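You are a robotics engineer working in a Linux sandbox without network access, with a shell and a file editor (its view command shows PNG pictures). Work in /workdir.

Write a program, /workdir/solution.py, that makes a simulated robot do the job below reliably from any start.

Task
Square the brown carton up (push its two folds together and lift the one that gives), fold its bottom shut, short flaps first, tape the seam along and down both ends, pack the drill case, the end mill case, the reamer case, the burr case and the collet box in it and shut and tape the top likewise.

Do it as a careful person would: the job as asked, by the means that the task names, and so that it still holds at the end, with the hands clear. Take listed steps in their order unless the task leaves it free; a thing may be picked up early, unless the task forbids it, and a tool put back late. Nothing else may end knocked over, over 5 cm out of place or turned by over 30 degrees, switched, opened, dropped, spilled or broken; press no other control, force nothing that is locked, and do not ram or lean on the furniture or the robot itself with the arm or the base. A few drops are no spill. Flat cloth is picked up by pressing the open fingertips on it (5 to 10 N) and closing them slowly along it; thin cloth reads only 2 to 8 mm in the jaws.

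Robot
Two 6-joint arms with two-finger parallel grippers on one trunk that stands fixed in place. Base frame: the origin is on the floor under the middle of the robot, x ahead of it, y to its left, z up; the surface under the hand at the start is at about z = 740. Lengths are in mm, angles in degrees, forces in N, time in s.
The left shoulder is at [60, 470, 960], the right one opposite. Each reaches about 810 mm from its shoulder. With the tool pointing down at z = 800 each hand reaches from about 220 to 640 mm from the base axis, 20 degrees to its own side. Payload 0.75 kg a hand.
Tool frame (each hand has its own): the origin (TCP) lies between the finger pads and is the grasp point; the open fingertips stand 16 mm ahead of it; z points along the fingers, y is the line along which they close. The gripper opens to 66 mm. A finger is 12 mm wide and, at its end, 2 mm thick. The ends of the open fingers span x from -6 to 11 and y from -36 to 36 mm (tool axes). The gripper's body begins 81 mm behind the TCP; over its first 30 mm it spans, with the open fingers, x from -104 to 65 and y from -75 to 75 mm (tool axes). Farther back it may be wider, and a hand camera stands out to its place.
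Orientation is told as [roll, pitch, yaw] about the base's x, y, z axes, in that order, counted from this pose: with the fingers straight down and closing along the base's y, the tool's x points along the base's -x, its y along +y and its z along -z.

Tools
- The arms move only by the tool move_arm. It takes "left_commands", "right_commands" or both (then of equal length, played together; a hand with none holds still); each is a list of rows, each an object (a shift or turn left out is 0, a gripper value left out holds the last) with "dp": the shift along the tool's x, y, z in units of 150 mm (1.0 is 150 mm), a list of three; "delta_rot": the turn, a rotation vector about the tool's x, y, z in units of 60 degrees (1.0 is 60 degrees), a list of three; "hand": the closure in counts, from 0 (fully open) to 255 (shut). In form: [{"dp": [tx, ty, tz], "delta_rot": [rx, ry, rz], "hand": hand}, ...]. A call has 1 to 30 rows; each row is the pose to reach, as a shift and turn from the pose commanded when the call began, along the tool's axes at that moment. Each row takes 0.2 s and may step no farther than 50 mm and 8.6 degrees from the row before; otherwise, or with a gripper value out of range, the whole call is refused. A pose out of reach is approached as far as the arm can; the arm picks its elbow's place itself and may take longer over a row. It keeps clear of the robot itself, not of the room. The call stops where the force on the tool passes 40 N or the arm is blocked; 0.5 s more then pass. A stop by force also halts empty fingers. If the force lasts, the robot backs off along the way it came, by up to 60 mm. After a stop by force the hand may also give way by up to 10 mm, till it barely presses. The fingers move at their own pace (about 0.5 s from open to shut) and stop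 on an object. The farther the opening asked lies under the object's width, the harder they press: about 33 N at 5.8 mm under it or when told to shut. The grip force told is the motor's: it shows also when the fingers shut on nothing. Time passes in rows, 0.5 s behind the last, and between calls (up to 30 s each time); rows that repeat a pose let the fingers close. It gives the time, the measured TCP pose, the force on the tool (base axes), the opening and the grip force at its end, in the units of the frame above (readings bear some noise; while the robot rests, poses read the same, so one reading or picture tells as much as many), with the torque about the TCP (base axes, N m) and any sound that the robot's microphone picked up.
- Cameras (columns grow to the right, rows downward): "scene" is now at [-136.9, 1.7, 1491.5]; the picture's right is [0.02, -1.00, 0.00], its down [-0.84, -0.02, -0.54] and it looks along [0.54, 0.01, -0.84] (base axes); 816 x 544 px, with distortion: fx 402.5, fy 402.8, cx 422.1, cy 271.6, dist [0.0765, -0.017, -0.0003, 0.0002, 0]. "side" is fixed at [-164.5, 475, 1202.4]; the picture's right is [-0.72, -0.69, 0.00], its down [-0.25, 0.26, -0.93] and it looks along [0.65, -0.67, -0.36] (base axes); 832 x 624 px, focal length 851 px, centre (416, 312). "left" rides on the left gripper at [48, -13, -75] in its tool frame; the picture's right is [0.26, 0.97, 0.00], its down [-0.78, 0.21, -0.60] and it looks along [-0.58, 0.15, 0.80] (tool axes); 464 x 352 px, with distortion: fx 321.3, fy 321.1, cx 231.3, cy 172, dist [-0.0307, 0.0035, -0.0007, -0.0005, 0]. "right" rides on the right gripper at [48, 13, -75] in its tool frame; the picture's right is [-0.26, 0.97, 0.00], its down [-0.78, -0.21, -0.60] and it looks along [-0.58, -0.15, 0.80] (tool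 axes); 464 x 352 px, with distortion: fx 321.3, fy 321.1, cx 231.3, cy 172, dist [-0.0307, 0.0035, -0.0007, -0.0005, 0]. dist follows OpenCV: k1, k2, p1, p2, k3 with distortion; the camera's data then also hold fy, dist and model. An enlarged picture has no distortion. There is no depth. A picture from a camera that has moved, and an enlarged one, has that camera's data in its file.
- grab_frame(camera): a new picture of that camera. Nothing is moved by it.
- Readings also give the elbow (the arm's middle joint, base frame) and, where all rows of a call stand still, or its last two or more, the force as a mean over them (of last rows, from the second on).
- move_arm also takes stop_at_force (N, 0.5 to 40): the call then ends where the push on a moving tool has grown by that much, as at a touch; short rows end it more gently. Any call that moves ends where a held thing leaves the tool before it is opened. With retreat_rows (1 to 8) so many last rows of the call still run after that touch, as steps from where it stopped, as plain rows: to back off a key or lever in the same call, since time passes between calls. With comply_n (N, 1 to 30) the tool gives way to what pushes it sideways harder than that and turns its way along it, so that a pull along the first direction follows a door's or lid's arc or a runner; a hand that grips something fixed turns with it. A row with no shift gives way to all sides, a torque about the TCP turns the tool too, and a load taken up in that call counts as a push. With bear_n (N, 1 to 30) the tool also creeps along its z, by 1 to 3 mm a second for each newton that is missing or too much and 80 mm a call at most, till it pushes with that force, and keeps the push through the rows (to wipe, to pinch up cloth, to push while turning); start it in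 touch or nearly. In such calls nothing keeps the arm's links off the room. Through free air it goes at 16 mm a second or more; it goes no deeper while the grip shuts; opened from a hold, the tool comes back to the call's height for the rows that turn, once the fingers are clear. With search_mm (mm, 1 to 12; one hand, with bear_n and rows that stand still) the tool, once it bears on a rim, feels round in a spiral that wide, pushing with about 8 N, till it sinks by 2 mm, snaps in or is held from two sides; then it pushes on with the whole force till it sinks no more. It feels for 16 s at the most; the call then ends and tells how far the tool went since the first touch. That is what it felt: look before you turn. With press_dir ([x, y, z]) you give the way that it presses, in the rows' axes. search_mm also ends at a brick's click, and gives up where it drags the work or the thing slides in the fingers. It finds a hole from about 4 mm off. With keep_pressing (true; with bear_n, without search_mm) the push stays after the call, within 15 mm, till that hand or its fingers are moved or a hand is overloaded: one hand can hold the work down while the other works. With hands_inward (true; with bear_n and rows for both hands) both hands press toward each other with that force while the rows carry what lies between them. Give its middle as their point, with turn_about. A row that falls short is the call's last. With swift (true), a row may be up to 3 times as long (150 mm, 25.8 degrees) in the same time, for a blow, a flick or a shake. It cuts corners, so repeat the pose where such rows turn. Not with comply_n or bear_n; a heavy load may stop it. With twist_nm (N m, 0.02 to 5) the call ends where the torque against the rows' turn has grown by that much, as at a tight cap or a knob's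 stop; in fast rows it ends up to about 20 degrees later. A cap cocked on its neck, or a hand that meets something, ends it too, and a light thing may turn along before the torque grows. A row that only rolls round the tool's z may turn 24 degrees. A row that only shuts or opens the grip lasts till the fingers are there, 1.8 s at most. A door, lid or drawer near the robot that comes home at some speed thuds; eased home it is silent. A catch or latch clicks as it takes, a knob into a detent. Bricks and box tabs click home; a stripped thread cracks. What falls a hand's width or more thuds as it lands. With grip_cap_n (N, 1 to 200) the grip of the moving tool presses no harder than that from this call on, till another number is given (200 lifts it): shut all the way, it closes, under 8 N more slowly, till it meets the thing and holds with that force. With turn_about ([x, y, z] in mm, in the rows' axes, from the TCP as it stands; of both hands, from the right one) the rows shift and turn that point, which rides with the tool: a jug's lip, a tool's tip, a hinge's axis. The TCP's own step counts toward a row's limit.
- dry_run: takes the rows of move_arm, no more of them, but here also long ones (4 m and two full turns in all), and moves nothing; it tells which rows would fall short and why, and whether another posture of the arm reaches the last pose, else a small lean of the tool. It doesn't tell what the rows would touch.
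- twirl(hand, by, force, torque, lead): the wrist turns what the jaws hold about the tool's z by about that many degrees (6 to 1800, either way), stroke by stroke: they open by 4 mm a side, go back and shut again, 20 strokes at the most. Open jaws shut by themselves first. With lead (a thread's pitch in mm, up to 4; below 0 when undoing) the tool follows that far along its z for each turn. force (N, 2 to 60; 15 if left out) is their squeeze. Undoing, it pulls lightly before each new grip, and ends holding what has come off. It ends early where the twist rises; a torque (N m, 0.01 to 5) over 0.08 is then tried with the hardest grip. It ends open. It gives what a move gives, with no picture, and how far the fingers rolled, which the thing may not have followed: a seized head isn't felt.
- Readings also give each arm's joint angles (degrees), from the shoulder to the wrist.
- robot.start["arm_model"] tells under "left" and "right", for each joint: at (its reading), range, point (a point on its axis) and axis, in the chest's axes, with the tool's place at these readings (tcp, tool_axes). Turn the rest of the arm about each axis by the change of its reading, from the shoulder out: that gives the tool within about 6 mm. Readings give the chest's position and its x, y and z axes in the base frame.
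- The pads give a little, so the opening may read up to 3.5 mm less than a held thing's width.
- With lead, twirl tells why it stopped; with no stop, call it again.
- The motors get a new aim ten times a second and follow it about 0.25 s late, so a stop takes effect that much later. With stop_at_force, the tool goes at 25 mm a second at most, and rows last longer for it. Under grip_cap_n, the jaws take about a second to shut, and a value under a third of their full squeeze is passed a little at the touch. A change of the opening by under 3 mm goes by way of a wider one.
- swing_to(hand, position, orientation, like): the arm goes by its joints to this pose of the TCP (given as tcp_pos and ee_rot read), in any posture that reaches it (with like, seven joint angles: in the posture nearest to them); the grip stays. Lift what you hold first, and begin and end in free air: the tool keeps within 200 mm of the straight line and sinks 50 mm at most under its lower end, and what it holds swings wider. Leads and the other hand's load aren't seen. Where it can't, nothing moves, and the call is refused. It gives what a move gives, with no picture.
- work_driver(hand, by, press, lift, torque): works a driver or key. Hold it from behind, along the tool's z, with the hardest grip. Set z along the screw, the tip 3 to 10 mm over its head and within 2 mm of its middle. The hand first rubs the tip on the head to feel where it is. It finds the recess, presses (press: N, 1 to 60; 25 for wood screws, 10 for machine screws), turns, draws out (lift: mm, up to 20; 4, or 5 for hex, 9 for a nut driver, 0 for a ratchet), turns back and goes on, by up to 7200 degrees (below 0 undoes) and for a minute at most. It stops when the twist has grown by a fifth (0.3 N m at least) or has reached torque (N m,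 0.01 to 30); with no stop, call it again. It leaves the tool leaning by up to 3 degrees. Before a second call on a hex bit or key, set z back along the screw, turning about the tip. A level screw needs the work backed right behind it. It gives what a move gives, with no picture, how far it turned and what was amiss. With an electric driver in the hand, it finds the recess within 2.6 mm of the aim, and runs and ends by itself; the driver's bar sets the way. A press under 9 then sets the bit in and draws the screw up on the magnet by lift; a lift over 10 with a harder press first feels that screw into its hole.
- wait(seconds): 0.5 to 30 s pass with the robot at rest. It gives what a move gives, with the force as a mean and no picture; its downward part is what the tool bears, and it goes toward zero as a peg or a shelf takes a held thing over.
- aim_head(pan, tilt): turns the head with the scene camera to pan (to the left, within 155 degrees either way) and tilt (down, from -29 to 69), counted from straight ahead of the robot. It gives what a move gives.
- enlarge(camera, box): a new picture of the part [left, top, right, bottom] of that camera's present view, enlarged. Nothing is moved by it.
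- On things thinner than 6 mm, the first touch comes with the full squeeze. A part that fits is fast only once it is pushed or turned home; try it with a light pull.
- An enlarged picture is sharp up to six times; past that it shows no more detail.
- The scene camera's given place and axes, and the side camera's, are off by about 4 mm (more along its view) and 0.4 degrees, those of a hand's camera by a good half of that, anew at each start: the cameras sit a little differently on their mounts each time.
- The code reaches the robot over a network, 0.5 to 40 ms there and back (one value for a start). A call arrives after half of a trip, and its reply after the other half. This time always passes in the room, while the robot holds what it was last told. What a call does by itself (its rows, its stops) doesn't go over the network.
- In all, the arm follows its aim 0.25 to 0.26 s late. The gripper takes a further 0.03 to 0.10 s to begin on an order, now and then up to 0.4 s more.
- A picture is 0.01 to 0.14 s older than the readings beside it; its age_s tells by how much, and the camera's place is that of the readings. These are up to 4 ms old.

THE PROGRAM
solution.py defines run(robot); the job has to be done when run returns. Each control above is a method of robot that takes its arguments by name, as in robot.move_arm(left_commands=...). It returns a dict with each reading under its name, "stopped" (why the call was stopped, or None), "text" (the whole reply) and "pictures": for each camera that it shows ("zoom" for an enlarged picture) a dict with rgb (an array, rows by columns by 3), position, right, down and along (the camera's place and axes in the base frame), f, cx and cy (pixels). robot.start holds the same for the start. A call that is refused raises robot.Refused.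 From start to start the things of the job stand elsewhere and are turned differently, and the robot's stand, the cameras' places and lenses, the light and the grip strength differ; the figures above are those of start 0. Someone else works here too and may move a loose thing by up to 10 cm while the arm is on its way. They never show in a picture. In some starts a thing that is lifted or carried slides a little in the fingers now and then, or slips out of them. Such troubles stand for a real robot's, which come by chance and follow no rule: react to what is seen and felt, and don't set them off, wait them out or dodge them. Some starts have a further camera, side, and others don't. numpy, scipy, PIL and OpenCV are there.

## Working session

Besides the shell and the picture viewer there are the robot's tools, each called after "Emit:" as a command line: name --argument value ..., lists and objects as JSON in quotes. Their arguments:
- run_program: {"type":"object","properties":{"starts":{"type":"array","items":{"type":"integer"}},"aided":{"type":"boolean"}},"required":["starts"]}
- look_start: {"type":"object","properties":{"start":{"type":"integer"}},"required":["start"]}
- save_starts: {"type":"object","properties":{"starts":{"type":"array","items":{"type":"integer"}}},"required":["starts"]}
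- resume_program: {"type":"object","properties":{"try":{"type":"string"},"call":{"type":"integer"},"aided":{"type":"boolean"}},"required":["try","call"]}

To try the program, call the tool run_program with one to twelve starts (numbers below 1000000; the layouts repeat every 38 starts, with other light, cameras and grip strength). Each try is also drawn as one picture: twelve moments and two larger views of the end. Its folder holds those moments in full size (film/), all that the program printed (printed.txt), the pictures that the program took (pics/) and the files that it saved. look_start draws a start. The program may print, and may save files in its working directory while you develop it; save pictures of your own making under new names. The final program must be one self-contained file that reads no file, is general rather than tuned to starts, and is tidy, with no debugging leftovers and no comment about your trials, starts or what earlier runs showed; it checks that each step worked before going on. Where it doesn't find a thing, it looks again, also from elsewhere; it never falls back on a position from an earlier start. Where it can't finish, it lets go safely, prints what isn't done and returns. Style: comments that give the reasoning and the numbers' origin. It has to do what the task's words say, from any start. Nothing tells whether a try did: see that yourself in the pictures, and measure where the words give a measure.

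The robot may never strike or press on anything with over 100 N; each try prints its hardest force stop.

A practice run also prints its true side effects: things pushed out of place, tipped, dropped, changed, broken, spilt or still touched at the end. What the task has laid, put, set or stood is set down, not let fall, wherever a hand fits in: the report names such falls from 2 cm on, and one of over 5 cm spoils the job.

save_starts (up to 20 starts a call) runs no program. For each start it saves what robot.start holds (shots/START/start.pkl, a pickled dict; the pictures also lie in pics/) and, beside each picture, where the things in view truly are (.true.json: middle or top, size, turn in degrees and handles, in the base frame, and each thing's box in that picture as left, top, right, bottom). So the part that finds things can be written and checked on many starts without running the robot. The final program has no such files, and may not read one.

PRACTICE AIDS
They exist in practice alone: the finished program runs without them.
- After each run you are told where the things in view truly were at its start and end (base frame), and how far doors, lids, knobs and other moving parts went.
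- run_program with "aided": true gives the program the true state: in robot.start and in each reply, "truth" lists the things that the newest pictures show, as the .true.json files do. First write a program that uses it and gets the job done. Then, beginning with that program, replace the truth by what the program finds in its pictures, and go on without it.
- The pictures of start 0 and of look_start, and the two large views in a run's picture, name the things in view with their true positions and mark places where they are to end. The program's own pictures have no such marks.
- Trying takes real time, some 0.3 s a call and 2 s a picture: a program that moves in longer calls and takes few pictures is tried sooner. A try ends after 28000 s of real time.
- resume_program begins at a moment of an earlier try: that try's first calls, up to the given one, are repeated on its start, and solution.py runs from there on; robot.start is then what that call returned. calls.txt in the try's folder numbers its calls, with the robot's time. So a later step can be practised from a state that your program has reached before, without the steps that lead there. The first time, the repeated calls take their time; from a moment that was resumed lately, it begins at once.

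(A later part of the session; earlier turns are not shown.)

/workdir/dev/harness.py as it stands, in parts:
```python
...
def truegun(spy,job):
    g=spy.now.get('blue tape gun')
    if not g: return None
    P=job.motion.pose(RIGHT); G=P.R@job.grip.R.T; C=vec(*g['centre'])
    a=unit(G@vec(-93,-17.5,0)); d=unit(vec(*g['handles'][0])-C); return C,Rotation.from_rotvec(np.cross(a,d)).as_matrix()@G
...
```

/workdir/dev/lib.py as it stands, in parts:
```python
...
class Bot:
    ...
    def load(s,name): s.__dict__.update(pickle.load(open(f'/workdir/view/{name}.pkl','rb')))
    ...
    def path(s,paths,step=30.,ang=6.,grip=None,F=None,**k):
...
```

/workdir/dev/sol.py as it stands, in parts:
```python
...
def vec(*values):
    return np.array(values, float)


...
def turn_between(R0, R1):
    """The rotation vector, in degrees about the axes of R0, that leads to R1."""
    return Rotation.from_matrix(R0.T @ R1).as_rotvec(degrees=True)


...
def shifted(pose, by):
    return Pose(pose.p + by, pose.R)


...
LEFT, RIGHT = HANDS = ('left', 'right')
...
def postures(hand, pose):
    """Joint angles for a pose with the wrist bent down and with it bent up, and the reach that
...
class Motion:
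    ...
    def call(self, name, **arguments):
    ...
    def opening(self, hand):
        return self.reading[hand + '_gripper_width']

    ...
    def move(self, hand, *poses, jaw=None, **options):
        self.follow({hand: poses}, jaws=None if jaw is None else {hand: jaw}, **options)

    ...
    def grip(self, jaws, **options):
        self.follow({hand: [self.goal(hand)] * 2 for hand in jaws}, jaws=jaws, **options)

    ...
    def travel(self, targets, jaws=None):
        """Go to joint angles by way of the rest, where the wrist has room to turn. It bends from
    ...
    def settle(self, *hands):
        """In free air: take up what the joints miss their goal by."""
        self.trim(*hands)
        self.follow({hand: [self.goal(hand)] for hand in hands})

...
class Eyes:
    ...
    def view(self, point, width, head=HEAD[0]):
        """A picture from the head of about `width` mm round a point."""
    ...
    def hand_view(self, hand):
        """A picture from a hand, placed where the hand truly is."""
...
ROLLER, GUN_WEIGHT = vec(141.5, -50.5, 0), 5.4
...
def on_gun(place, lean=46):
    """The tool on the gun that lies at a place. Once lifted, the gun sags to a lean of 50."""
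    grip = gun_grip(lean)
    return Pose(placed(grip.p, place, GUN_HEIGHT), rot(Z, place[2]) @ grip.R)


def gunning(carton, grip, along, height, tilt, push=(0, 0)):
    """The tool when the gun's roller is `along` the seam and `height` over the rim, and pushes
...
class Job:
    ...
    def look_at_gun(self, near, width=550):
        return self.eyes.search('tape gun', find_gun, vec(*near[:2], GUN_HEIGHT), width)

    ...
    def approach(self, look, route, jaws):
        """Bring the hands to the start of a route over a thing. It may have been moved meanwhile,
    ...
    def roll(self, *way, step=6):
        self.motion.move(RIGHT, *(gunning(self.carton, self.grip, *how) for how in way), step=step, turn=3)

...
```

```bash
cd /workdir; cat src/d_eyes.py src/f_plan.py; cat dev/harness.py; cat solution.py
```

```text
# ---------------------------------------------------------------------------------------------
# Looking

# Pan and tilt of the head: the first shows the whole table, the others are for looking again.
HEAD = [(-8, 50), (12, 54), (-30, 48)]
WHOLE_TABLE = vec(450, -150, TABLE), 1500

# Postures in which the head's camera sees both open fingers against the table: the place of the
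# fingertips, the heading, lean and roll of `leaning`, and which way the wrist is bent. Of many
# such, these leave the least doubt about the joints' zeros (under 2 mm at the fingertips).
SHOWINGS = {LEFT: [(290, 110, 890, -40, 80, 30, 0), (430, 40, 880, -100, 40, 180, 0),
                   (280, 140, 880, -150, 30, -30, 0), (300, 140, 930, -110, 80, 60, 0),
                   (330, 20, 980, -40, 90, 60, 0), (390, 30, 840, -120, 40, 0, 1)],
            RIGHT: [(300, -440, 860, 60, 60, 0, 0), (350, -300, 980, 10, 90, 0, 0),
                    (280, -120, 940, 90, 80, 180, 0), (430, -140, 850, 60, 60, 0, 1),
                    (320, -370, 950, 60, 90, 120, 1), (430, -200, 850, 130, 30, -150, 1)]}

# How far the camera's place and axes (as told) and each arm's joint zeros (as measured) may be off.
DOUBT = np.r_[4, 4, 6, 0.4, 0.4, 0.4, [1, 0.5, 0.8, 2, 2, 2.5] * 2]


class Eyes:
    """The head's camera, brought into agreement with the arms, and the hands' cameras."""

    def __init__(self, motion):
        self.motion, self.mounting, self.white = motion, np.zeros(6), None
        self.head = self.whole = self.backdrop = None
        self.sizes = {hand: motion.robot.start['pictures'][hand]['rgb'].shape[1::-1] for hand in HANDS}

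    def aim(self, head):
        if head != self.head:
            self.motion.call('aim_head', pan=head[0], tilt=head[1])
            self.whole = self.motion.call('grab_frame', camera='scene')['pictures']['scene']
            self.head = head

    def view(self, point, width, head=HEAD[0]):
        """A picture from the head of about `width` mm round a point."""
        self.aim(head)
        whole = View(self.whole, vec(0, 0, 255))
        size = vec(*whole.shape[::-1])
        part = size * min(1, width * whole.scale(point) / size[0])
        corner = np.clip(whole.pixels(point)[0] - part / 2, 0, size - part)
        box = np.int32([*corner, *(corner + part)]).tolist()
        view = View(self.motion.call('enlarge', camera='scene', box=box)['pictures']['zoom'], self.white)
        self.white = view.white
        return view.remounted(self.mounting)

    def hand_view(self, hand):
        """A picture from a hand, placed where the hand truly is."""
        view = View(self.motion.call('enlarge', camera=hand, box=[0, 0, *self.sizes[hand]])['pictures']['zoom'])
        q = self.motion.joints(hand)
        true, read = (chain(hand, angles)[0] for angles in (q, q - self.motion.arms[hand].zero))
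        turn = true.R @ read.R.T
        view.position, view.frame = true.p + turn @ (view.position - read.p), turn @ view.frame
        return view

    def calibrate(self):
        """Show the fingers to the head's camera, and find the camera's error and the joints'
        zeros that put them where they were seen."""
        motion, sightings, empty = self.motion, [], self.view(*WHOLE_TABLE)
        for pair in zip(*SHOWINGS.values()):
            motion.travel({hand: postures(hand, tip_at(vec(x, y, z), leaning(heading(way), lean, roll)))[0][bent]
                           for hand, (x, y, z, way, lean, roll, bent) in zip(HANDS, pair)},
                          {LEFT: 66, RIGHT: 66})
            for hand in HANDS:
                view = self.view(tip_of(motion.pose(hand)), 300)
                sightings += [(hand, motion.joints(hand), view, side, pixel)
                              for side, pixel in find_tips(view, motion.pose(hand), empty).items()]
        motion.rest(*HANDS)

        def misses(errors):
            zeros, rows = dict(zip(HANDS, errors[6:].reshape(2, 6))), []
            for hand, q, view, side, pixel in sightings:
                end = tip_of(chain(hand, q + zeros[hand])[0], side)
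                rows.append((view.remounted(errors[:6]).pixels(end)[0] - pixel) / view.scale(end))
            return np.reshape(rows, (-1, 2))

        # A fingertip is found within about 1 mm; a wrong find loses its weight round by round.
        errors, weights = np.zeros(18), np.ones(len(sightings))
        for tolerance in (8, 4, 2.5, 2.5):
            errors = least_squares(lambda x: np.r_[(misses(x).T * weights).ravel(), x / DOUBT], errors).x
            weights = 1 / (1 + np.sum(misses(errors) ** 2, axis=1) / tolerance ** 2)
        for hand, zero in zip(HANDS, errors[6:].reshape(2, 6)):
            if sum(weight > 0.5 for weight, seen in zip(weights, sightings) if seen[0] == hand) < 6:
                raise Trouble(f'the {hand} fingers were not seen well enough to aim them')
            motion.set_zero(hand, zero)
        self.mounting = errors[:6]
        return misses(errors)

    def search(self, name, find, point, width):
        """Look near a point, then more widely and with the head turned elsewhere."""
        looks = [(point, width, HEAD[0]), (point, width + 300, HEAD[0])]
        looks += [(vec(450, y, TABLE), 800, head) for head in HEAD for y in (150, -200, -550)]
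        for look in looks:
            found = find(self.view(*look))
            if found is not None:
                return found
        raise Trouble(f'the {name} was not found')

    def map_table(self, things):
        """Map the table, and note the card-coloured drawings behind it."""
        view = self.view(*WHOLE_TABLE)
        card = np.uint8(view.coloured('card') > 0.2) & ~cv2.dilate(view.outline(*things), np.ones((15, 15)))
        self.backdrop = view, cv2.dilate(card, np.ones((5, 5)))
        return TableMap(view, things)

    def card(self, view):
        """Evidence for the carton alone: none from the drawings, the tape or the orange case."""
        evidence = view.evidence('card')
        doubtful = np.maximum(view.taken_over(*self.backdrop), ramp(view.strength, 0.5, 0.65))
        return np.float32(np.where(evidence > 0, evidence * (1 - doubtful), evidence))


# ---------------------------------------------------------------------------------------------
# Planning

def gun_boxes(place):
    return [Box(placed(vec(*middle), place, GUN_HEIGHT), rot(Z, place[2]), vec(*size) / 2)
            for middle, size in GUN_SHAPE]


def flat_sweep(places):
    """Points that the flat carton passes when it is dragged through places."""
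    return np.vstack([placed(FLAT, a + k * (b - a)) for a, b in zip(places, places[1:])
                      for k in np.linspace(0, 1, 2 + int(np.abs(b - a) @ (1, 1, 3) / 30))])


def stirred(start, via, end):
    """Places that turn the flat carton at `via`. Two fingertips have too little grip to turn it
    on the spot; while it slides in small circles, the table hardly resists 15 degrees a round."""
    count = 12 * int(np.ceil(abs(end[2] - start[2]) / 15))
    circles = [vec(*via[:2], start[2] + (end[2] - start[2]) * k / count) + 18 * heading(30 * k)
               for k in range(count)]
    return [start, *circles, end]


def plan_drag(start, obstacles):
    """Places that take the flat carton to where it is squared, with its left fold to the left.
    It is turned where there is room, and kept to the right as far as the gun lets the right
    hand work there, since that leaves more of the table to the cases."""
    start, best = vec(*start[:2], wrap(start[2] + 90) - 90), (-np.inf, None)
    for end in (vec(x, y, -90) for y in range(-250, -124, 25) for x in (400, 380, 420, 440)):
        right = squaring(end, 0)[1]
        room = min(clearance(hand_points(shifted(right, -22 * Y + 4 * Z), 0), obstacles),
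                   clearance(placed(FLAT, end), obstacles), 25)
        cost = 0.04 * (end[1] + 250) + 0.03 * abs(end[0] - 400)
        for share in (0.5, 1, 0) if room - cost > best[0] else ():
            via = (start + share * (end - start))[:2]
            places = [start, vec(*via, start[2]), vec(*via, -90), end]
            score = min(room, clearance(flat_sweep(places), obstacles)) - cost
            best = max(best, (score, places), key=lambda option: option[0])
    return best[1]


def traffic(drag, gun):
    """Points that the carton, the gun or a hand will pass near the table."""
    lying = lying_middle(vec(*drag[-1][:2], 0, 0)) + 75 * Y
    cartons = [FOLDING._replace(height=UPRIGHT), PACKING]
    pairs = [squaring(drag[-1], angle) for angle in (0, 90)]
    pairs += [standing_up(lying, 90, 0, gap=gap) for gap in (0, 25)]
    pairs += [turning_over(carton.rim - DEPTH / 2 * Z, carton.yaw, 0, gap=gap)
              for carton in cartons for gap in (0, 25)]
    points = [hand_points(pose, 60) for pair in pairs for pose in pair]
    points += [flat_sweep(stirred(drag[0], drag[1], drag[-1])), hand_points(on_gun(gun), 60)]
    points += [placed(lattice(*block(*part)[[0, -1]].T), gun, GUN_HEIGHT) for part in GUN_SHAPE]
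    points += [placed(lattice((-105, 105), (-80, 80), (0, 0)), vec(*cartons[0][:3]) * k
                      + vec(*cartons[1][:3]) * (1 - k)) for k in (0, 0.5, 1)]
    return np.vstack(points)


class Layout:
    """The cases on the table: how to hold them, and where to put them out of the way. Each
    choice is rated by its least room (mm), up to what is ample."""
    AMPLE = 8
    FINGER = 14                             # what an open finger takes up beside a case
    SIDES = {LEFT: range(400, -60, -15), RIGHT: range(-760, -400, 15)}

    def __init__(self, table, fixed, passing):
        self.table, self.fixed, self.cases = table, fixed, {}
        self.room = {name: table.room(passing[passing[:, 2] < TABLE + size[2] + 15])
                     for name, (_, size) in CASES.items()}

    def others(self, name, beside=0):
        return [case_box(other, place, beside) for other, place in self.cases.items() if other != name]

    def aside(self, name, place):
        return self.room[name][self.table.cells(footprint(name, place))].min() - 12

    def apart(self, name, place):
        return min(clearance(footprint(name, place, self.FINGER), self.fixed + self.others(name)),
                   clearance(footprint(name, place), self.others(name, self.FINGER)))

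    def packable(self, name, place):
        return self.packing(name, place, PACKING)[0] + 3

    def in_the_way(self):
        """The cases that have to be moved, the leftmost first."""
        return [name for name, place in sorted(self.cases.items(), key=lambda item: -item[1][1])
                if self.aside(name, place) < -3 or self.packable(name, place) < 0]

    def hold_room(self, name, place, hand, grasp, obstacles, height):
        room = self.AMPLE
        for pose in lifting(hand, on_table(name, grasp, place), height):
            room = room if room < -50 else min(room, ease(hand, pose, CASES[name][1][1] + 16, obstacles))
        return room

    def packing(self, name, place, carton):
        """The room, hand and grasp that are best for taking a case from a place into the carton."""
        obstacles = carton_boxes(carton) + self.fixed + self.others(name)
        return max(((self.hold_room(name, place, hand, grasp, obstacles, 190), hand, grasp)
                    for hand in HANDS for grasp in grasps(name, packing=True)), key=lambda option: option[0])

    def holds(self, name, place, hand, options):
        """Those grasps that serve at a place, the roomiest and plainest first."""
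        obstacles = self.fixed + self.others(name)
        rooms = {grasp: self.hold_room(name, place, hand, grasp, obstacles, 100) for grasp in options}
        return sorted((grasp for grasp in options if rooms[grasp] > -4),
                      key=lambda grasp: np.abs(grasp[1:]) @ (0.1, 0.5, 0.1) - rooms[grasp])

    def best_place(self, name, hand, options, xs, ys, tests):
        best, move = 0, None
        for place in (vec(x, y, yaw) for yaw in (90, 0, 135, 45) for x in xs for y in ys):
            room = self.AMPLE
            for test in tests:
                room = room if room <= best else min(room, test(name, place))
            for turned in (place, place + (0, 0, 180)) if room > best else ():
                for grasp in self.holds(name, turned, hand, options)[:1]:
                    best, move = room, (hand, grasp, turned)
        return move

    def parking(self, name):
        """The hand, grasp and place for moving a case out of the way, or None. Each hand fills
        its own side from the far corner on; failing that it puts the case within the other's reach."""
        holds = {hand: self.holds(name, self.cases[name], hand, grasps(name, packing=False))[:8]
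                 for hand in HANDS}
        searches = [(hand, range(590, 240, -15), self.SIDES[hand], (self.aside, self.apart, self.packable))
                    for hand in HANDS if holds[hand]]
        if len(searches) == 1:
            searches.append((searches[0][0], range(400, 480, 15), (0, -15, 15, -30, 30), (self.apart,)))
        moves = (self.best_place(name, hand, holds[hand], *where) for hand, *where in searches)
        return next(filter(None, moves), None)
"""dev only: logs truth, counts calls, saves checkpoints"""
import glob,sys,os,pickle,contextlib,traceback,time; sys.path.insert(0,'/workdir/dev')
import sol
from sol import *
np.set_printoptions(precision=1,suppress=True,linewidth=220)
class Spy:
    def __init__(s,robot,n=0,start=None):
        s.r=robot; s.n=n; s.start=start or robot.start; s.Refused=robot.Refused; s.now={}; s.truth={}; s.clock=0; s.watch=None; s.pics=[]; s.q=None
    def __getattr__(s,name):
        def f(**k):
            s.n+=1; r=getattr(s.r,name)(**k); s.clock=r.get('clock',s.clock)
            if r.get('truth') and r.get('pictures'):
                t=r['truth']; s.now={x['name']:x for x in (t['things'] if isinstance(t,dict) else t)}; s.truth.update(s.now)
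            if 'left_tcp_pos' in r: s.q={h:np.delete(r[h+'_joint angles'],2) for h in HANDS}
            if name=='enlarge': s.pics.append((s.n,{a:b for a,b in r['pictures']['zoom'].items() if a!='rgb'},dict(s.now),s.q))
            odd=[l for l in r['text'].split('\n') if 'heard' in l or 'reach' in l]
            if odd or r.get('stopped'): print(f'  [{s.n}] NOTE',' | '.join(odd)[:120],r.get('stopped') and r['stopped'][:100])
            if name=='move_arm' and s.watch: s.watch(r)
            return r
        return f
def angles(T):
    o={k.replace('brown carton ',''):v['now'] for k,v in T.items() if 'now' in v}; c=T.get('brown carton',{})
    return f"T {c.get('centre')} {c.get('yaw')} {c.get('tilt')} "+' '.join(''.join(w[0] for w in k.split())+'=%g'%v for k,v in sorted(o.items()))
def boxpose(now):
    T={k.replace('brown carton','').strip():v for k,v in now.items() if k.startswith('brown')}
    th=[T[k]['now'] for k in ('left wall','right wall') if k in T]+[180-T[k]['now'] for k in ('back wall',) if k in T]
    th=th[0] if th else 90; d=vec(cos(th),0,sin(th)); e=vec(-sin(th),0,cos(th))
    W={'front':-75*d-2*Z,'back':75*d+2*Z,'left':-100*X+2*e,'right':100*X-2*e}; P=[];Q=[]
    for k,v in T.items():
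        w=k.split()
        if k=='': P.append(W['front']);Q.append(v['centre'])
        elif w[-1]=='wall': P.append(W[w[0]]);Q.append(v['centre'])
        elif w[-1]=='flap': P.append(W[w[0]]+Y*(48 if w[0] in('front','back') else 45)*(1 if w[1]=='top' else -1));Q.append(v['pivot'])
    if len(P)<3: return None
    P=np.array(P,float);Q=np.array(Q,float); R=Rotation.align_vectors(Q-Q.mean(0),P-P.mean(0))[0].as_matrix()
    return Q.mean(0)-R@P.mean(0),R,th
def logged(fn):
    def run(robot):
        with open('log.txt','w',buffering=1) as f, contextlib.redirect_stdout(f):
            spy=Spy(robot)
            try: fn(spy)
            except Exception: traceback.print_exc(file=f)
            pickle.dump(spy.pics,open('pics.pkl','wb'))
    return run
def report(spy,job,tag):
    v=job.eyes.view(vec(420,-60,800),620); b=boxpose(spy.now); print(f'== [{spy.n}] {tag} t={spy.clock:.0f} cpu={time.process_time():.0f} heard',job.motion.heard[-60:]); job.motion.heard=''
    print('   ',angles(spy.now)[2:]); 
    if b: print('    true',b[0],'yaw %.1f'%azimuth(b[1][:,0]),'up',b[1][:,1],'th',b[2],'| seen',np.array([*job.carton[:5],*job.carton.flaps]) if job.carton else job.lying if job.lying is not None else job.flat)
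def save(spy,job,i):
    r=job.motion.robot; job.motion.robot=None; pickle.dump((spy.n,i,job,spy.truth),open(f'ck{i}.pkl','wb')); job.motion.robot=r
def staged(resume=None,last=99,hook=None):
    @logged
    def run(spy):
        i=0
        if resume:
            spy.n,i,job,spy.truth=pickle.load(open(glob.glob('/workdir/runs/'+resume)[0],'rb')); job.motion.robot=spy; i+=1
        else: job=Job(spy)
        if hook: hook(spy,job)
        for i,(step,*args) in list(enumerate(job.steps()))[i:last+1]:
            try: step(*args)
            except Trouble as t:
                traceback.print_exc(limit=3,file=sys.stdout); report(spy,job,'FAILED'); return
            report(spy,job,f'{i} {step.__name__}{args}'); save(spy,job,i)
    return run
def peek(spy,job,tag='',width=450):
    c=job.carton; m=job.motion; job.eyes.view(c.rim,width); b=boxpose(spy.now); F=lambda v:vec(v@c.along,v@c.across,v[2])
    A=angles(spy.now).split(); A=[a for a in A if '=' in a and 'w=' not in a]
    print(f'[{spy.n}] {tag}',' '.join(A),'box',b and F(b[0]-c.rim+48*Z),b and '%.0f'%wrap(azimuth(b[1][:,0])-c.yaw,180),b and '%.0f'%np.degrees(np.arccos(min(1,abs(b[1][2,1])))),'lag',*[F(m.lag(h)) for h in HANDS],'F',*['%.0f'%np.linalg.norm(m.goal(h).push[:3]) for h in HANDS])
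def stepwise(spy,job,when=lambda k:k.get('step',30)<=8):
    m=job.motion; follow=Motion.follow
    def f(self,paths,**k):
        if not when(k): return follow(self,paths,**k)
        for row in zip(*paths.values()): follow(self,{h:[p] for h,p in zip(paths,row)},**k); peek(spy,job)
    Motion.follow=f
def truegun(spy,job):
    g=spy.now.get('blue tape gun')
    if not g: return None
    P=job.motion.pose(RIGHT); G=P.R@job.grip.R.T; C=vec(*g['centre'])
    a=unit(G@vec(-93,-17.5,0)); d=unit(vec(*g['handles'][0])-C); return C,Rotation.from_rotvec(np.cross(a,d)).as_matrix()@G
def gunlog(spy,job):
    roll=Job.roll
    def f(self,*way,**k):
        roll(self,*way,**k); c=self.carton; self.eyes.view(c.rim+way[-1][0]*c.along+60*Z,420); t=truegun(spy,job); F=lambda v:vec(v@c.along,v@c.across,v[2])
        A=' '.join(a for a in angles(spy.now).split() if 'f=' in a); b=boxpose(spy.now)
        print(f'[{spy.n}]',np.array(way[-1][:3],float),'read',np.array(self.roller()),'true',t and F(t[0]+t[1]@ROLLER-c.rim),'w',self.motion.opening(RIGHT),'box',b and F(b[0]-c.rim+48*Z),self.motion.heard[-30:]); self.motion.heard=''
    Job.roll=f
import sys; sys.path.insert(0,'/workdir/dev')
from harness import *
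run=staged('049_start34/ck6.pkl',99,gunlog)
```

```bash
cd /workdir; cat runs/050_start34/log.txt | cut -c1-260 | head -120; ls runs/050_start34
```

```text
== [171] 7 fetch_gun[] t=373 cpu=3 heard 
    [331.0, -144.0, 864.0] -36.0 90 bbf=90.1 bw=91.9 fbf=90.4 lbf=92.4 ltf=0 lw=88.1 rbf=91.8 rw=88.1
    true [377.7 -83.  863.9] yaw -35.9 up [-0.  0. -1.] th 88.1 | seen [381.2 -85.1 140.9  -4.3 912.   70.   70.    0.    0. ]
[175] [-150.  -50.  282.] read [-142.1  -49.7] true [-143.6   -7.5  -62.6] w 21.7 box [ 4.3  0.2 -0.1] 
  [177] NOTE heard: rip None
[179] [-20.  14. 276.] read [-66.5  -2.3] true [-107.    15.3  -16.5] w 26.2 box [ 7.9  7.2 -0.1] heard: rip
[185] [ 80.  14. 208.] read [83.6 14.8] true [62.1  3.6 21.2] w 22.7 box [101.6 -13.6  -0.2] 
[187] [ 97.  14. 208.] read [96.9 15.4] true [76.8  1.7 21.2] w 22.7 box [102.  -12.8  -0.2] 
[189] [104.  14. 208.] read [104.5  16. ] true [83.3 -0.3 22.3] w 22.7 box [101.8 -12.3  -0.1] 
[191] [111.  14. 208.] read [111.2  16.7] true [89.5  1.  23.4] w 22.7 box [101.8 -12.3  -0.1] 
  [192] NOTE heard: snap None
[193] [118.  14. 208.] read [116.7  17.5] true [95.9  1.2 23.4] w 22.7 box [102.  -12.   -0.2] heard: snap
[195] [125.  14. 208.] read [121.9  18. ] true [101.3   1.5  23.6] w 22.7 box [102.1 -11.9  -0.2] 
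[197] [132.  14. 208.] read [129.   18.6] true [108.5  -0.5  24.4] w 22.7 box [102.5 -11.6  -0.2] 
[199] [139.  14. 208.] read [136.   20.2] true [115.1   1.   25.4] w 22.7 box [102.5 -11.6  -0.2] 
[201] [146.  14. 208.] read [143.2  20. ] true [121.9   1.4  25.6] w 22.7 box [102.5 -11.6  -0.2] 
[203] [153.  14. 208.] read [149.8  20.1] true [128.1  -0.3  27.6] w 22.7 box [102.5 -11.6  -0.2] 
[205] [153.8  -9.2 208. ] read [125.6   9.4] true [104.9  -3.3  16.7] w 22.7 box [105.2  -1.5  -1.3] 
[207] [125.6 -51.2 208. ] read [87.4 -3.7] true [65.9 -8.3 10.9] w 23.3 box [105.7  -0.7  -1.4] 
[210] [122.4  -3.7 250. ] read [96.  22.8] true [74.4 -6.4 12.2] w 22.6 box [101.8 -16.7  -0.2] 
[212] [150.  60. 255.] read [143.3  68.3] true [125.2   3.   54.9] w 22.6 box [101.7 -15.4  -0.2] 
[216] [  0.  70. 275.] read [-3.4 75.9] true [-16.7   8.   55.4] w 22.6 box [ 97.6 -16.9  -0.1] 
== [217] 8 tape[] t=451 cpu=7 heard 
    [257.0, -60.0, 864.0] -48.0 90 bbf=53.3 bw=92.6 fbf=37.8 lbf=92.3 lw=87.4 rbf=91.8 rtf=-0 rw=87.4
    true [316.1 -10.5 863.9] yaw -47.7 up [ 0. -0. -1.] th 87.4 | seen [381.2 -85.1 140.9  -4.3 912.   70.   70.    0.    0. ]
== [227] 9 return_gun[] t=475 cpu=7 heard 
    [257.0, -60.0, 864.0] -48.0 90 bbf=53.3 btf=1.7 bw=92.6 fbf=37.8 lbf=92.3 lw=87.4 rbf=91.8
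    true [316.  -10.4 863.7] yaw -47.7 up [-0.  0. -1.] th 87.4 | seen [381.2 -85.1 140.9  -4.3 912.   70.   70.    0.    0. ]
== [243] 10 turn_over[] t=525 cpu=16 heard 
    [375.0, 3.0, 872.0] -90.0 127 ftf=0.6 ltf=0
    true [313.8   0.8 826.5] yaw -89.3 up [-0.6  0.   0.8] th 90 | seen [273.8   3.4  90.1   4.4 838.    0.   -5.    0.    0. ]
  [267] NOTE right hand out of reach, approached as far as the arm can: row 2 (row 2: the arm would meet the robot's body; short by 1 None
Traceback (most recent call last):
  File "/workdir/dev/harness.py", line 60, in run
    try: step(*args)
         ~~~~^^^^^^^
  File "/workdir/dev/sol.py", line 1724, in spread_long_flaps
    motion.bend(partial(spreading, carton), range(10, 116, 15), vec(4, 4))
    ~~~~~~~~~~~^^^^^^^^^^^^^^^^^^^^^^^^^^^^^^^^^^^^^^^^^^^^^^^^^^^^^^^^^^^
  File "/workdir/dev/sol.py", line 388, in bend
    self.both(pair, step=8)
    ~~~~~~~~~^^^^^^^^^^^^^^
sol.Trouble: a pose was out of reach
== [268] FAILED t=590 cpu=50 heard 
    [370.0, 5.0, 871.0] -88.0 126 bbf=53.8 btf=1.3 bw=92.6 fbf=48.6 ftf=1.4 lbf=89.1 lw=87.4 rbf=88.8 rw=87.4
    true [307.9  -0.2 826.1] yaw -87.8 up [-0.6 -0.   0.8] th 87.4 | seen [262.    1.4  83.3   3.6 838.    0.   -5.    0.    0. ]
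calls.txt
ck10.pkl
ck7.pkl
ck8.pkl
ck9.pkl
film
film.png
log.txt
pics
pics.pkl
printed.txt
solution.py
```

```bash
cd /workdir; grep -n "def " dev/job.py; sed -n '/def take_gun/,/def flip/p' dev/job.py | head -150
```

```text
4:def V(b,size=600,z=850): b.zoom('scene',A([385,-85,z]),size); b.angles()
5:def drag(b):
9:def square(b):
18:    def arc(ph,f,left=True,rad=0):
29:def hold(m,B,jaw,pitch,f,gap=0):
34:def both(b,ws,**k): return b.path({L_:[w[0] for w in ws],R_:[w[1] for w in ws]},**k)
35:def enter2(b,ws,wl=None,wr=None):
37:def flip1(b):
39:    def at(m,yaw,ph,f,gap=0):
52:def standing(b):
58:def shorts(b):
60:    def at(ph,gap=0,r=48):
71:def ltool(t,roll,pitch=47,daz=-25):
74:def longs(b):
76:    def spot(sg,tt,ph,gap,r): return c+tt*t+sg*76*s+r*(Z*cs(ph)-sg*s*sn(ph))+(2+gap)*(sg*s*cs(ph)+Z*sn(ph))
78:    def at(ph,gap=0,f=0,roll=None,dr=0):
88:def shorts(b):
90:    def at(inn,h,w):
107:def gtool(beta=BETA): return frame(A([sn(beta),0,-cs(beta)]),y=-Y)
109:def fetch(b):
117:def gunat(b,tt,h,al,f=(0,0),ss=0):
121:def carry(b):
124:def S(b,tt,h,size=300):
126:def bring(b):
131:def truegun(b):
135:def rol(b):
140:def T(b,*ws,step=6,size=260):
142:def tape1(b):
148:def tape1(b):
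154:def shift(b):
158:def tape2(b):
164:def tape2(b):
170:def roller(b):
173:def tape2(b):
186:def putback(b):
196:def flip2(b):
198:    def plan(sg,j):
199:        def at(m,yaw,ph,f,gap=0):
208:def flip2(b):
210:    def at(m,yaw,ph,f,gap=0):
223:def flip2(b):
225:    def at(m,yaw,ph,f,gap=0):
237:def splay(b):
239:    def at(ph,gap=0,f=0,r=52):
251:def splay(b):
253:    def at(ph,gap=0,f=(0,0),r=57):
269:def splay(b):
271:    def at(ph,gap=0,f=(0,0),r=57):
287:def splay(b):
289:    def at(ph,gap=0,f=(0,0),r=57):
308:def shell(c,t,s,lf=-60):
316:def clear(P,boxes):
321:def graspat(C,d,dims,th):
324:def inbox(c,t,s,name,rel,up=0,k=1):
328:def pack(b,names=CASES):
```

```bash
cd /workdir; cat dev/p.py; cat dev/tv.py; ls runs; nproc
```

```text
"""p.py RUN first last [cols]: the program's zoom pictures between two call numbers"""
from tv import *
P=[p for p in runpics(sys.argv[1]) if int(sys.argv[2])<=p[0]<=int(sys.argv[3])]; cols=int(sys.argv[4]) if sys.argv[4:] else 3; w=1500//cols if cols>2 else 640; ims=[]
for n,pic,*_ in P:
    im=cv2.resize(pic['rgb'],(w,w*2//3),interpolation=cv2.INTER_AREA); cv2.putText(im,str(n),(4,18),0,.6,(255,0,255),2); ims.append(im)
sheet(ims,cols)
import sys; sys.path.insert(0,'/workdir/dev')
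from sol import *
import pickle,glob,json,time
np.set_printoptions(precision=1,suppress=True,linewidth=200)
def things(t): return {x['name']:x for x in (t['things'] if isinstance(t,dict) else t)} if t else {}
def undist(pic):
    K=np.array([[pic['f'],0,pic['cx']],[0,pic.get('fy',pic['f']),pic['cy']],[0,0,1]]); K2=np.array([[pic['f']*2,0,pic['cx']*2-400],[0,pic['f']*2,pic['cy']*2-300],[0,0,1]])
    mx,my=cv2.initUndistortRectifyMap(K,np.array(pic['dist']),None,K2,(900,600),cv2.CV_32FC1)
    o=dict(pic); o['rgb']=cv2.remap(pic['rgb'],mx,my,cv2.INTER_CUBIC); o['f']=K2[0,0]; o['cx']=K2[0,2]; o['cy']=K2[1,2]; return o
def alltruth(s):
    T={}
    for f in glob.glob(f'/workdir/shots/{s%38}/pics/*.true.json'): T.update(things(json.load(open(f))))
    return T
def flattruth(T):
    if 'brown carton' not in T: return np.full(3,np.nan)
    c=T['brown carton']; return vec(*(vec(*c['centre'])+75*heading(c['yaw']))[:2],c['yaw'])
if __name__=='__main__':
  for s in (5,15,16):
    o=pickle.load(open('runs/044_start%d/survey.pkl'%s,'rb')); T=alltruth(s); [T.update(things(x[2])) for x in o]; w=View(o[2][1]).white
    for tag,pic,_,_ in o[1:4]:
        v=View(pic,w); t0=time.time(); out=[]
        for n in CASES:
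            p=find_case(v,n)
            if p is not None: out.append((n[:4],np.r_[p[:2]-T[n]['centre'][:2],wrap(p[2]-T[n]['yaw'],90)]))
        p=find_flat(v); out.append(('flat',None if p is None else p-flattruth(T)))
        p=find_gun(v); g=T.get('blue tape gun'); out.append(('gun',None if p is None or g is None else p-vec(*g['centre'][:2],g['yaw'])))
        print(s,tag,'%.1fs'%(time.time()-t0),' '.join(f'{a}{b}' for a,b in out))
def draw(pic,v,groups,crop=None,size=(540,400)):
    im=pic['rgb'].copy(); k=1
    if crop is not None:
        c=v.pixels(crop[0])[0]; w=crop[1]*v.scale(crop[0]); k=size[0]/w; M=np.float32([[k,0,size[0]/2-k*c[0]],[0,k,size[1]/2-k*c[1]]]); im=cv2.warpAffine(im,M,size,flags=cv2.INTER_CUBIC)
    else: k=size[0]/im.shape[1]; M=np.float32([[k,0,0],[0,k,0]]); im=cv2.warpAffine(im,M,size,flags=cv2.INTER_AREA)
    for P in groups: cv2.polylines(im,[cv2.convexHull(np.int32((v.pixels(P)@M[:,:2].T+M[:,2])*16))],True,(255,0,255),1,cv2.LINE_AA,4)
    return im
def sheet(ims,cols=3):
    from PIL import Image
    ims=list(ims); ims+=[0*ims[0]]*(-len(ims)%cols); Image.fromarray(np.vstack([np.hstack(ims[i:i+cols]) for i in range(0,len(ims),cols)])).save('/workdir/view/s.png')
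def runpics(d):
    from PIL import Image
    d=glob.glob(f'/workdir/runs/{d}')[0]; o=[]
    fs=sorted(glob.glob(d+'/pics/*_zoom.png'),key=lambda f:int(f.split('/')[-1].split('_')[0])); recs=pickle.load(open(d+'/pics.pkl','rb'))
    for f,(n,pic,*rest) in zip(fs[len(fs)-len(recs):],recs): pic['rgb']=np.array(Image.open(f).convert('RGB')); o.append((n,pic,*rest))
    return o
003_start0
004_start0
005_start3
006_start0
007_start3
008_start7
009_start7
010_start16
010_start7
011_start7
012_start7
013_start7
014_start7
015_start0
016_start34
017_start34
018_start34
019_start34
020_start34
021_start34
022_start34
023_start34
024_start34
025_start34
026_start34
027_start34
028_start34
029_start34
030_start34
031_start34
032_start34
033_start34
034_start34
035_start34
036_start34
037_start34
038_start34
039_start34
040_start34
041_start34
042_start34
043_start34
044_start15
044_start16
044_start25
044_start5
045_start15
045_start16
045_start25
045_start5
046_start16
046_start20
046_start25
047_start20
047_start34
048_start34
049_start34
050_start34
2
```

```bash
cd /workdir; sed -n 105,196p dev/job.py | cut -c1-330
```

```text
    both(b,[at(40,0,56),at(30,60,56),at(-30,110,56)],step=15); V(b); b.call('wait',seconds=10); V(b)
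BETA=50; GRIP=A([-50,-17.5,-1.]); ROLLER=A([141.5,-50.5,0])
def gtool(beta=BETA): return frame(A([sn(beta),0,-cs(beta)]),y=-Y)
GW=5.4
def fetch(b):
    b.go(R_,(330,-330,1100)); x,q,_=findgun(b.zoom('scene',A([520,-560,770]),750)); print(x,q)
    G=rot(Z,x[2]); c=A([x[0],x[1],769]); p=c+G@GRIP; R=G@gtool(46); b.mem['gun']=(p,R)
    q=max(ik(R_,p+40*Z,R)[0],key=lambda q:q[4]); b.glide(R_,q-[0,20,0,0,0,0],q,grip={R_:50})
    b.go(R_,p+40*Z,R,fix=1); b.go(R_,p,R,fix=1,step=10); b.show('',[R_])
    b.grip(R_,0,grip_cap_n=200); b.show('',[R_])
    b.mem['load'+R_]=(GW,gtool().T@A([80,10,0.])); b.go(R_,p+40*Z,R,step=8); b.mem['qgun']=q
    b.glide(R_,q-[0,20,0,0,0,0]); b.show('',[R_])
def gunat(b,tt,h,al,f=(0,0),ss=0):
    c,t,s=b.mem['c']; u=t*cs(al)+Z*sn(al); v=t*cs(al-90)+Z*sn(al-90); G=np.column_stack([u,v,s])
    P=c+tt*t+h*Z+ss*s; gp,gR=b.mem.get('grip',(GRIP,gtool())); p=P+G@(gp-ROLLER); F=f[0]*t+f[1]*Z
    return p,G@gR,np.r_[F,np.cross((P-p)/1000,F)]
def carry(b):
    qg=b.mem['qgun']; q1=ik(R_,A([440,-470,1050.]),R0)[0][0]; q1[5]=np.clip(qg[3]+qg[5],-170,170)
    q3=ik(R_,*gunat(b,-200,0,285)[:2])[0][0]; q2=q1.copy(); q2[5]=q3[5]; return [q1,q2,q3]
def S(b,tt,h,size=300):
    c,t,s=b.mem['c']; b.zoom('scene',c+tt*t+h*Z,size); b.angles(); b.zoom('side',c+tt*t+h*Z,size)
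def bring(b):
    b.grab('scene'); b.mem['c']=standing(b)[:3]; print(carry(b),b.qd[R_])
    b.glide(R_,*carry(b)); b.path({R_:[gunat(b,-150,-48,282)]},step=20,ang=6); b.show(); b.learn(R_); b.path({R_:[gunat(b,-150,-48,282)]}); b.show('',[R_]); S(b,-120,0,400); print(b.now.get('blue tape gun'))
    p,R,_=gunat(b,-150,-48,282); print('centre should be',p-R@gtool().T@GRIP)

def truegun(b):
    g=b.now['blue tape gun']; p,R=b.pose(R_); gp,gR=b.mem.get('grip',(GRIP,gtool())); G=R@gR.T; C=A(g['centre'])
    a=unit(G@A([-93,-17.5,0])); d=unit(A(g['handles'][0])-C); G=Rot.from_rotvec(np.cross(a,d)).as_matrix()@G
    return C,G
def rol(b):
    c,t,s=b.mem['c']; p,R=b.pose(R_); gp,gR=b.mem['grip']; G=R@gR.T; F=lambda P:A([(P-c)@t,(P-c)@s,(P-c)[2]])
    f=A(b.last['right_ft_force']); o=f"   roller read {F(p+G@(ROLLER-gp))} F {A([f@t,f@s,f[2]])} w {b.last['right_gripper_width']}"
    if 'blue tape gun' in b.now: C,G=truegun(b); o+=f" true {F(C+G@ROLLER)} al {np.degrees(np.arctan2(G[2,0],G[:,0]@t))%360:.0f}"
    print(o)
def T(b,*ws,step=6,size=260):
    b.path({R_:[gunat(b,*w) for w in ws]},step=step,ang=3); print('  ->',ws[-1]); c,t,s=b.mem['c']; b.zoom('scene',c+ws[-1][0]*t+ws[-1][1]*Z,size); b.angles(); rol(b)
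def tape1(b):
    C,G=truegun(b); p,R=b.pose(R_); b.mem['grip']=(G.T@(p-C),G.T@R); print(b.mem['grip'])
    T(b,(-135,-50,282)); T(b,(-116,-50,282),(-116,-50,282,(3,0)))
    T(b,(-116,-20,282,(3,1)))
    T(b,(-116,0,282,(3,1)),(-112,10,282,(2,-1)),(-103,14,280,(1,-4)))
    T(b,(-70,14,278,(1,-6))); T(b,(-25,14,276,(1,-6))); S(b,-60,0)
def tape1(b):
    C,G=truegun(b); p,R=b.pose(R_); b.mem['grip']=(G.T@(p-C),G.T@R)
    T(b,(-135,-55,282),(-116,-55,282),(-116,-55,282,(7,0)))
    T(b,(-116,-35,282,(7,2)));T(b,(-116,-15,282,(7,2)))
    T(b,(-116,2,282,(6,3)),(-112,12,282,(5,1)),(-103,15,280,(4,-2)),(-90,14,279,(4,-5)))
    T(b,(-20,14,276,(3,-7)))
def shift(b):
    c,t,s=b.mem['c']; R=sc(-az(azof(t)-55),40,-1); R=min((sc(-az(azof(t)-55),40,k) for k in(1,-1)),key=lambda r:Rot.from_matrix(r.T@b.nom[L_][1]).magnitude())
    b.by(L_,30*Z+10*t,F=0*Z); b.angles(); P=c+10*t-55*s+2*Z
    b.go(L_,*tip(P+35*Z,R),w=0); S(b,-30,0); b.go(L_,*tip(P,R),step=10); b.go(L_,F=-12*Z); b.show()
def tape2(b):
    T(b,(40,14,272,(3,-7))); T(b,(98,14,255,(3,-7)))
    T(b,(104,14,248,(3,-6)),(112,10,238,(0,-6)),(116,2,230,(-4,-5)),(116,-10,226,(-6,-4))); b.show()
    T(b,(116,-55,222,(-6,-4))); S(b,116,-30); b.show()
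    for al in (232,242,252): T(b,(116,-55,al,(-6,-1))); b.zoom('side',b.mem['c'][0]+116*b.mem['c'][1]-40*Z,200)
    T(b,(150,-60,252)); S(b,116,-30)
def tape2(b):
    T(b,(30,14,268,(3,-7)),(70,14,245,(3,-7)),(98,14,222,(3,-7)))
    T(b,(104,14,216,(3,-6)),(112,10,211,(0,-6)),(116,2,208,(-4,-5)),(116,-10,206,(-6,-4))); b.show()
    T(b,(116,-50,205,(-7,-4))); S(b,116,-30); b.show()
    for al in (220,235,250): T(b,(116,-50,al,(-7,-1))); b.zoom('side',b.mem['c'][0]+116*b.mem['c'][1]-40*Z,200)
    T(b,(150,-55,250)); S(b,116,-30)
def roller(b):
    c,t,s=b.mem['c']; p,R=b.pose(R_); gp,gR=b.mem['grip']; P=p+R@gR.T@(ROLLER-gp)-c
    return P@t,P[2]
def tape2(b):
    T(b,(20,14,262,(3,-7)),(45,14,235,(3,-7)),(70,14,208,(3,-7)),(80,14,208,(3,-7)))
    h0=roller(b)[1]; tt=90
    while roller(b)[1]>h0-7 and tt<150:
        tt+=7; T(b,(tt,14,208,(3,-7)))
    t1,h1=roller(b)
    T(b,(t1+4,h0-16,208,(-1,-6)),(t1+4,h0-24,208,(-6,-5))); b.show()
    t1,h1=roller(b)
    T(b,(t1,h0-66,208,(-7,-4))); S(b,116,-30); b.show()
    t1,h1=roller(b)
    for al in (220,235,250): T(b,(t1,h1,al,(-7,-1))); b.zoom('side',b.mem['c'][0]+116*b.mem['c'][1]-40*Z,200)
    T(b,(t1+35,h1,250)); S(b,116,-30)
PACK=A([350,-10,740.])
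def putback(b):
    c,t,s=b.mem['c']
    b.path({R_:[gunat(b,150,60,255)]}); b.by(L_,40*Z,F=0*Z); b.go(L_,(330,200,1050))
    qg=b.mem['qgun']; q1,q2,q3=carry(b); p,R=b.mem['gun']
    b.path({R_:[gunat(b,0,70,275)]}); b.glide(R_,q2,q1,qg-[0,20,0,0,0,0],qg); b.show('',[R_])
    b.go(R_,p+40*Z,R,fix=1); b.zoom('scene',p,400); print(b.now.get('blue tape gun'))
    R=R@gtool(46).T@gtool(50)
    b.go(R_,p+12*Z,R,step=5); b.mem['load'+R_]=(0,0*Z); b.go(R_,p,R,step=3); b.show('',[R_]); b.zoom('scene',p,400); print(b.now.get('blue tape gun'))
    b.grip(R_,50); b.by(R_,-50*R[:,2]+30*Z); b.zoom('scene',p,400); print(b.now.get('blue tape gun'))
    b.glide(R_,qg-[0,20,0,0,0,0],ik(R_,A([350,-350,1050.]),R0)[0][0])
def flip2(b):
```

```bash
cd /workdir/dev; rm -f ../view/s.png; python3 p.py 050_start34 171 200 3
```

```text
(no output)
```

View /workdir/view/s.png

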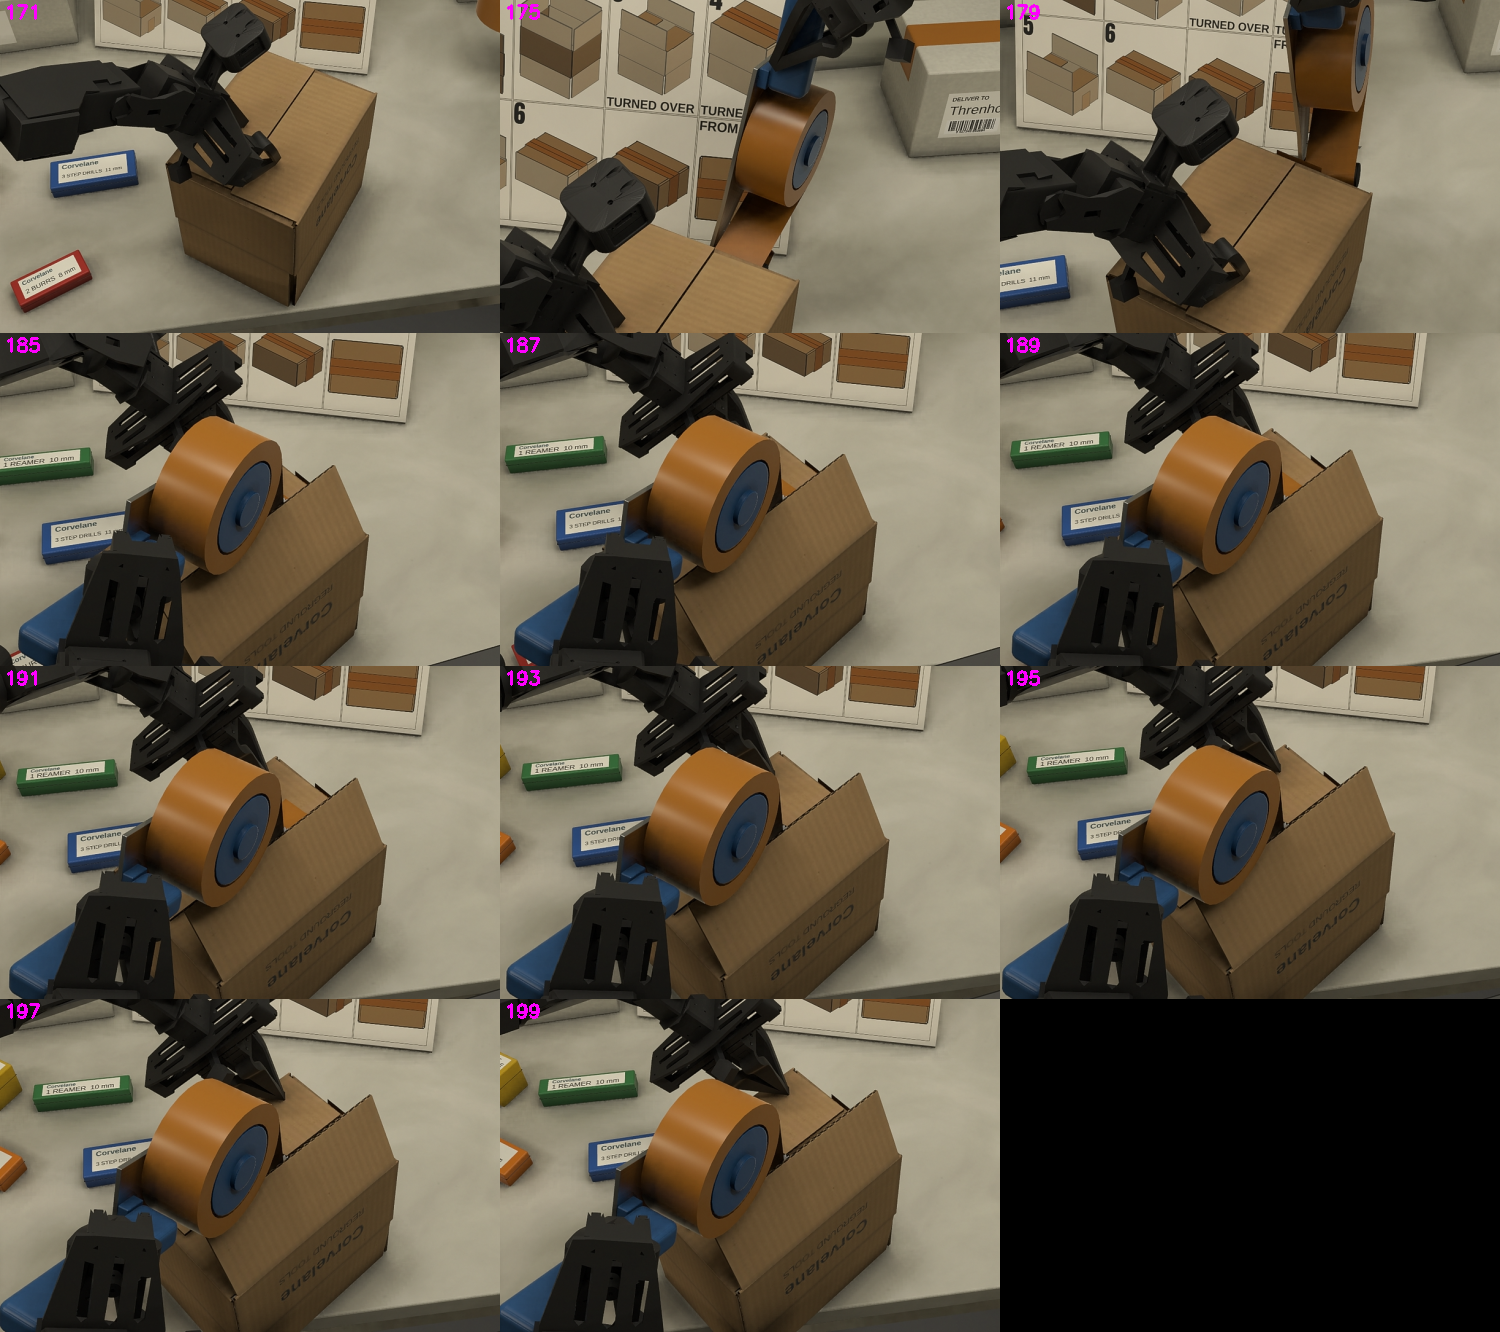

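```bash
cd /workdir; grep -A3 -h "^(array" runs/0[23]*/log.txt runs/0[23]*/printed.txt 2>/dev/null | head -30; grep -l "roller read" runs/*/log.txt runs/*/printed.txt 2>/dev/null; f=$(grep -l "roller read" runs/*/log.txt | tail -1); grep -E "\->|roller read" $f | cut -c1-150 | head -70
```

```text
(no output)
```

```bash
cd /workdir; grep -rn -i "mm" runs/003_start0/printed.txt | head -3; ls start0 start0/pics; ls view
```

```text
start0:
pics

start0/pics:
000_left.json
000_left.png
000_right.json
000_right.png
000_scene.json
000_scene.png
000_side.json
000_side.png
all0.png
all1.png
bring.pkl
cal.pkl
drag.pkl
fetch.pkl
flip1.pkl
flip2.pkl
g.pkl
id172.pkl
id226.pkl
log.txt
longs.pkl
putback.pkl
s.png
shift.pkl
shorts.pkl
splay.pkl
square.pkl
t.pkl
t.png
tape1.pkl
tape2.pkl
```

```bash
cd /workdir; cat > solution.py <<'E'
import sys; sys.path.insert(0,'/workdir/dev')
from harness import *
@logged
def run(spy):
    spy.n,i,job,spy.truth=pickle.load(open('/workdir/runs/049_start34/ck6.pkl','rb')); job.motion.robot=spy; m=job.motion; out=[]
    def G(tag):
        P=m.pose(RIGHT); c=P.p+P.R@job.grip.R.T@(vec(40,0,0)-job.grip.p); v=job.eyes.view(c,450); t=truegun(spy,job); g=spy.now.get('blue tape gun')
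        print(spy.n,tag,'w',m.opening(RIGHT),g and (g['centre'],g['yaw'],g.get('tilt')),'grip',t and t[1].T@(P.p-t[0]),t and turn_between(job.grip.R,t[1].T@P.R),'roller off',t and (P.R@job.grip.R.T).T@(t[0]+t[1]@ROLLER-P.p)-(ROLLER-job.grip.p))
        out.append((tag,v,P,t)); job.eyes.hand_view(RIGHT)
    job.gun=job.approach(lambda: job.look_at_gun(job.gun), lambda place: {RIGHT: [shifted(on_gun(place), height * Z) for height in (110, 0)]}, {RIGHT: 50}); print(job.gun)
    pose=on_gun(job.gun); m.move(RIGHT, shifted(pose, 40 * Z)); m.settle(RIGHT); m.move(RIGHT, pose, step=10); G('down')
    m.grip({RIGHT: 0}, grip_cap_n=200); G('gripped')
    m.arms[RIGHT].load = GUN_WEIGHT, job.grip.R.T @ vec(80, 10, 0)
    m.move(RIGHT, shifted(pose, 40 * Z), step=8); G('40'); m.move(RIGHT, shifted(pose, 110 * Z)); G('110')
    c=job.carton
    m.travel({RIGHT: postures(RIGHT, gunning(c, job.grip, -170, 20, 285))[0][0]}); G('arrived')
    job.roll((-150,-50,282),step=20); m.settle(RIGHT); G('start')
    m.call('wait',seconds=10); G('waited')
    job.roll((-200,60,240),step=20); G('240'); job.roll((-170,20,285),step=20); G('285')
    pickle.dump(out,open('guns.pkl','wb'))
E
```

```text
(no output)
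```

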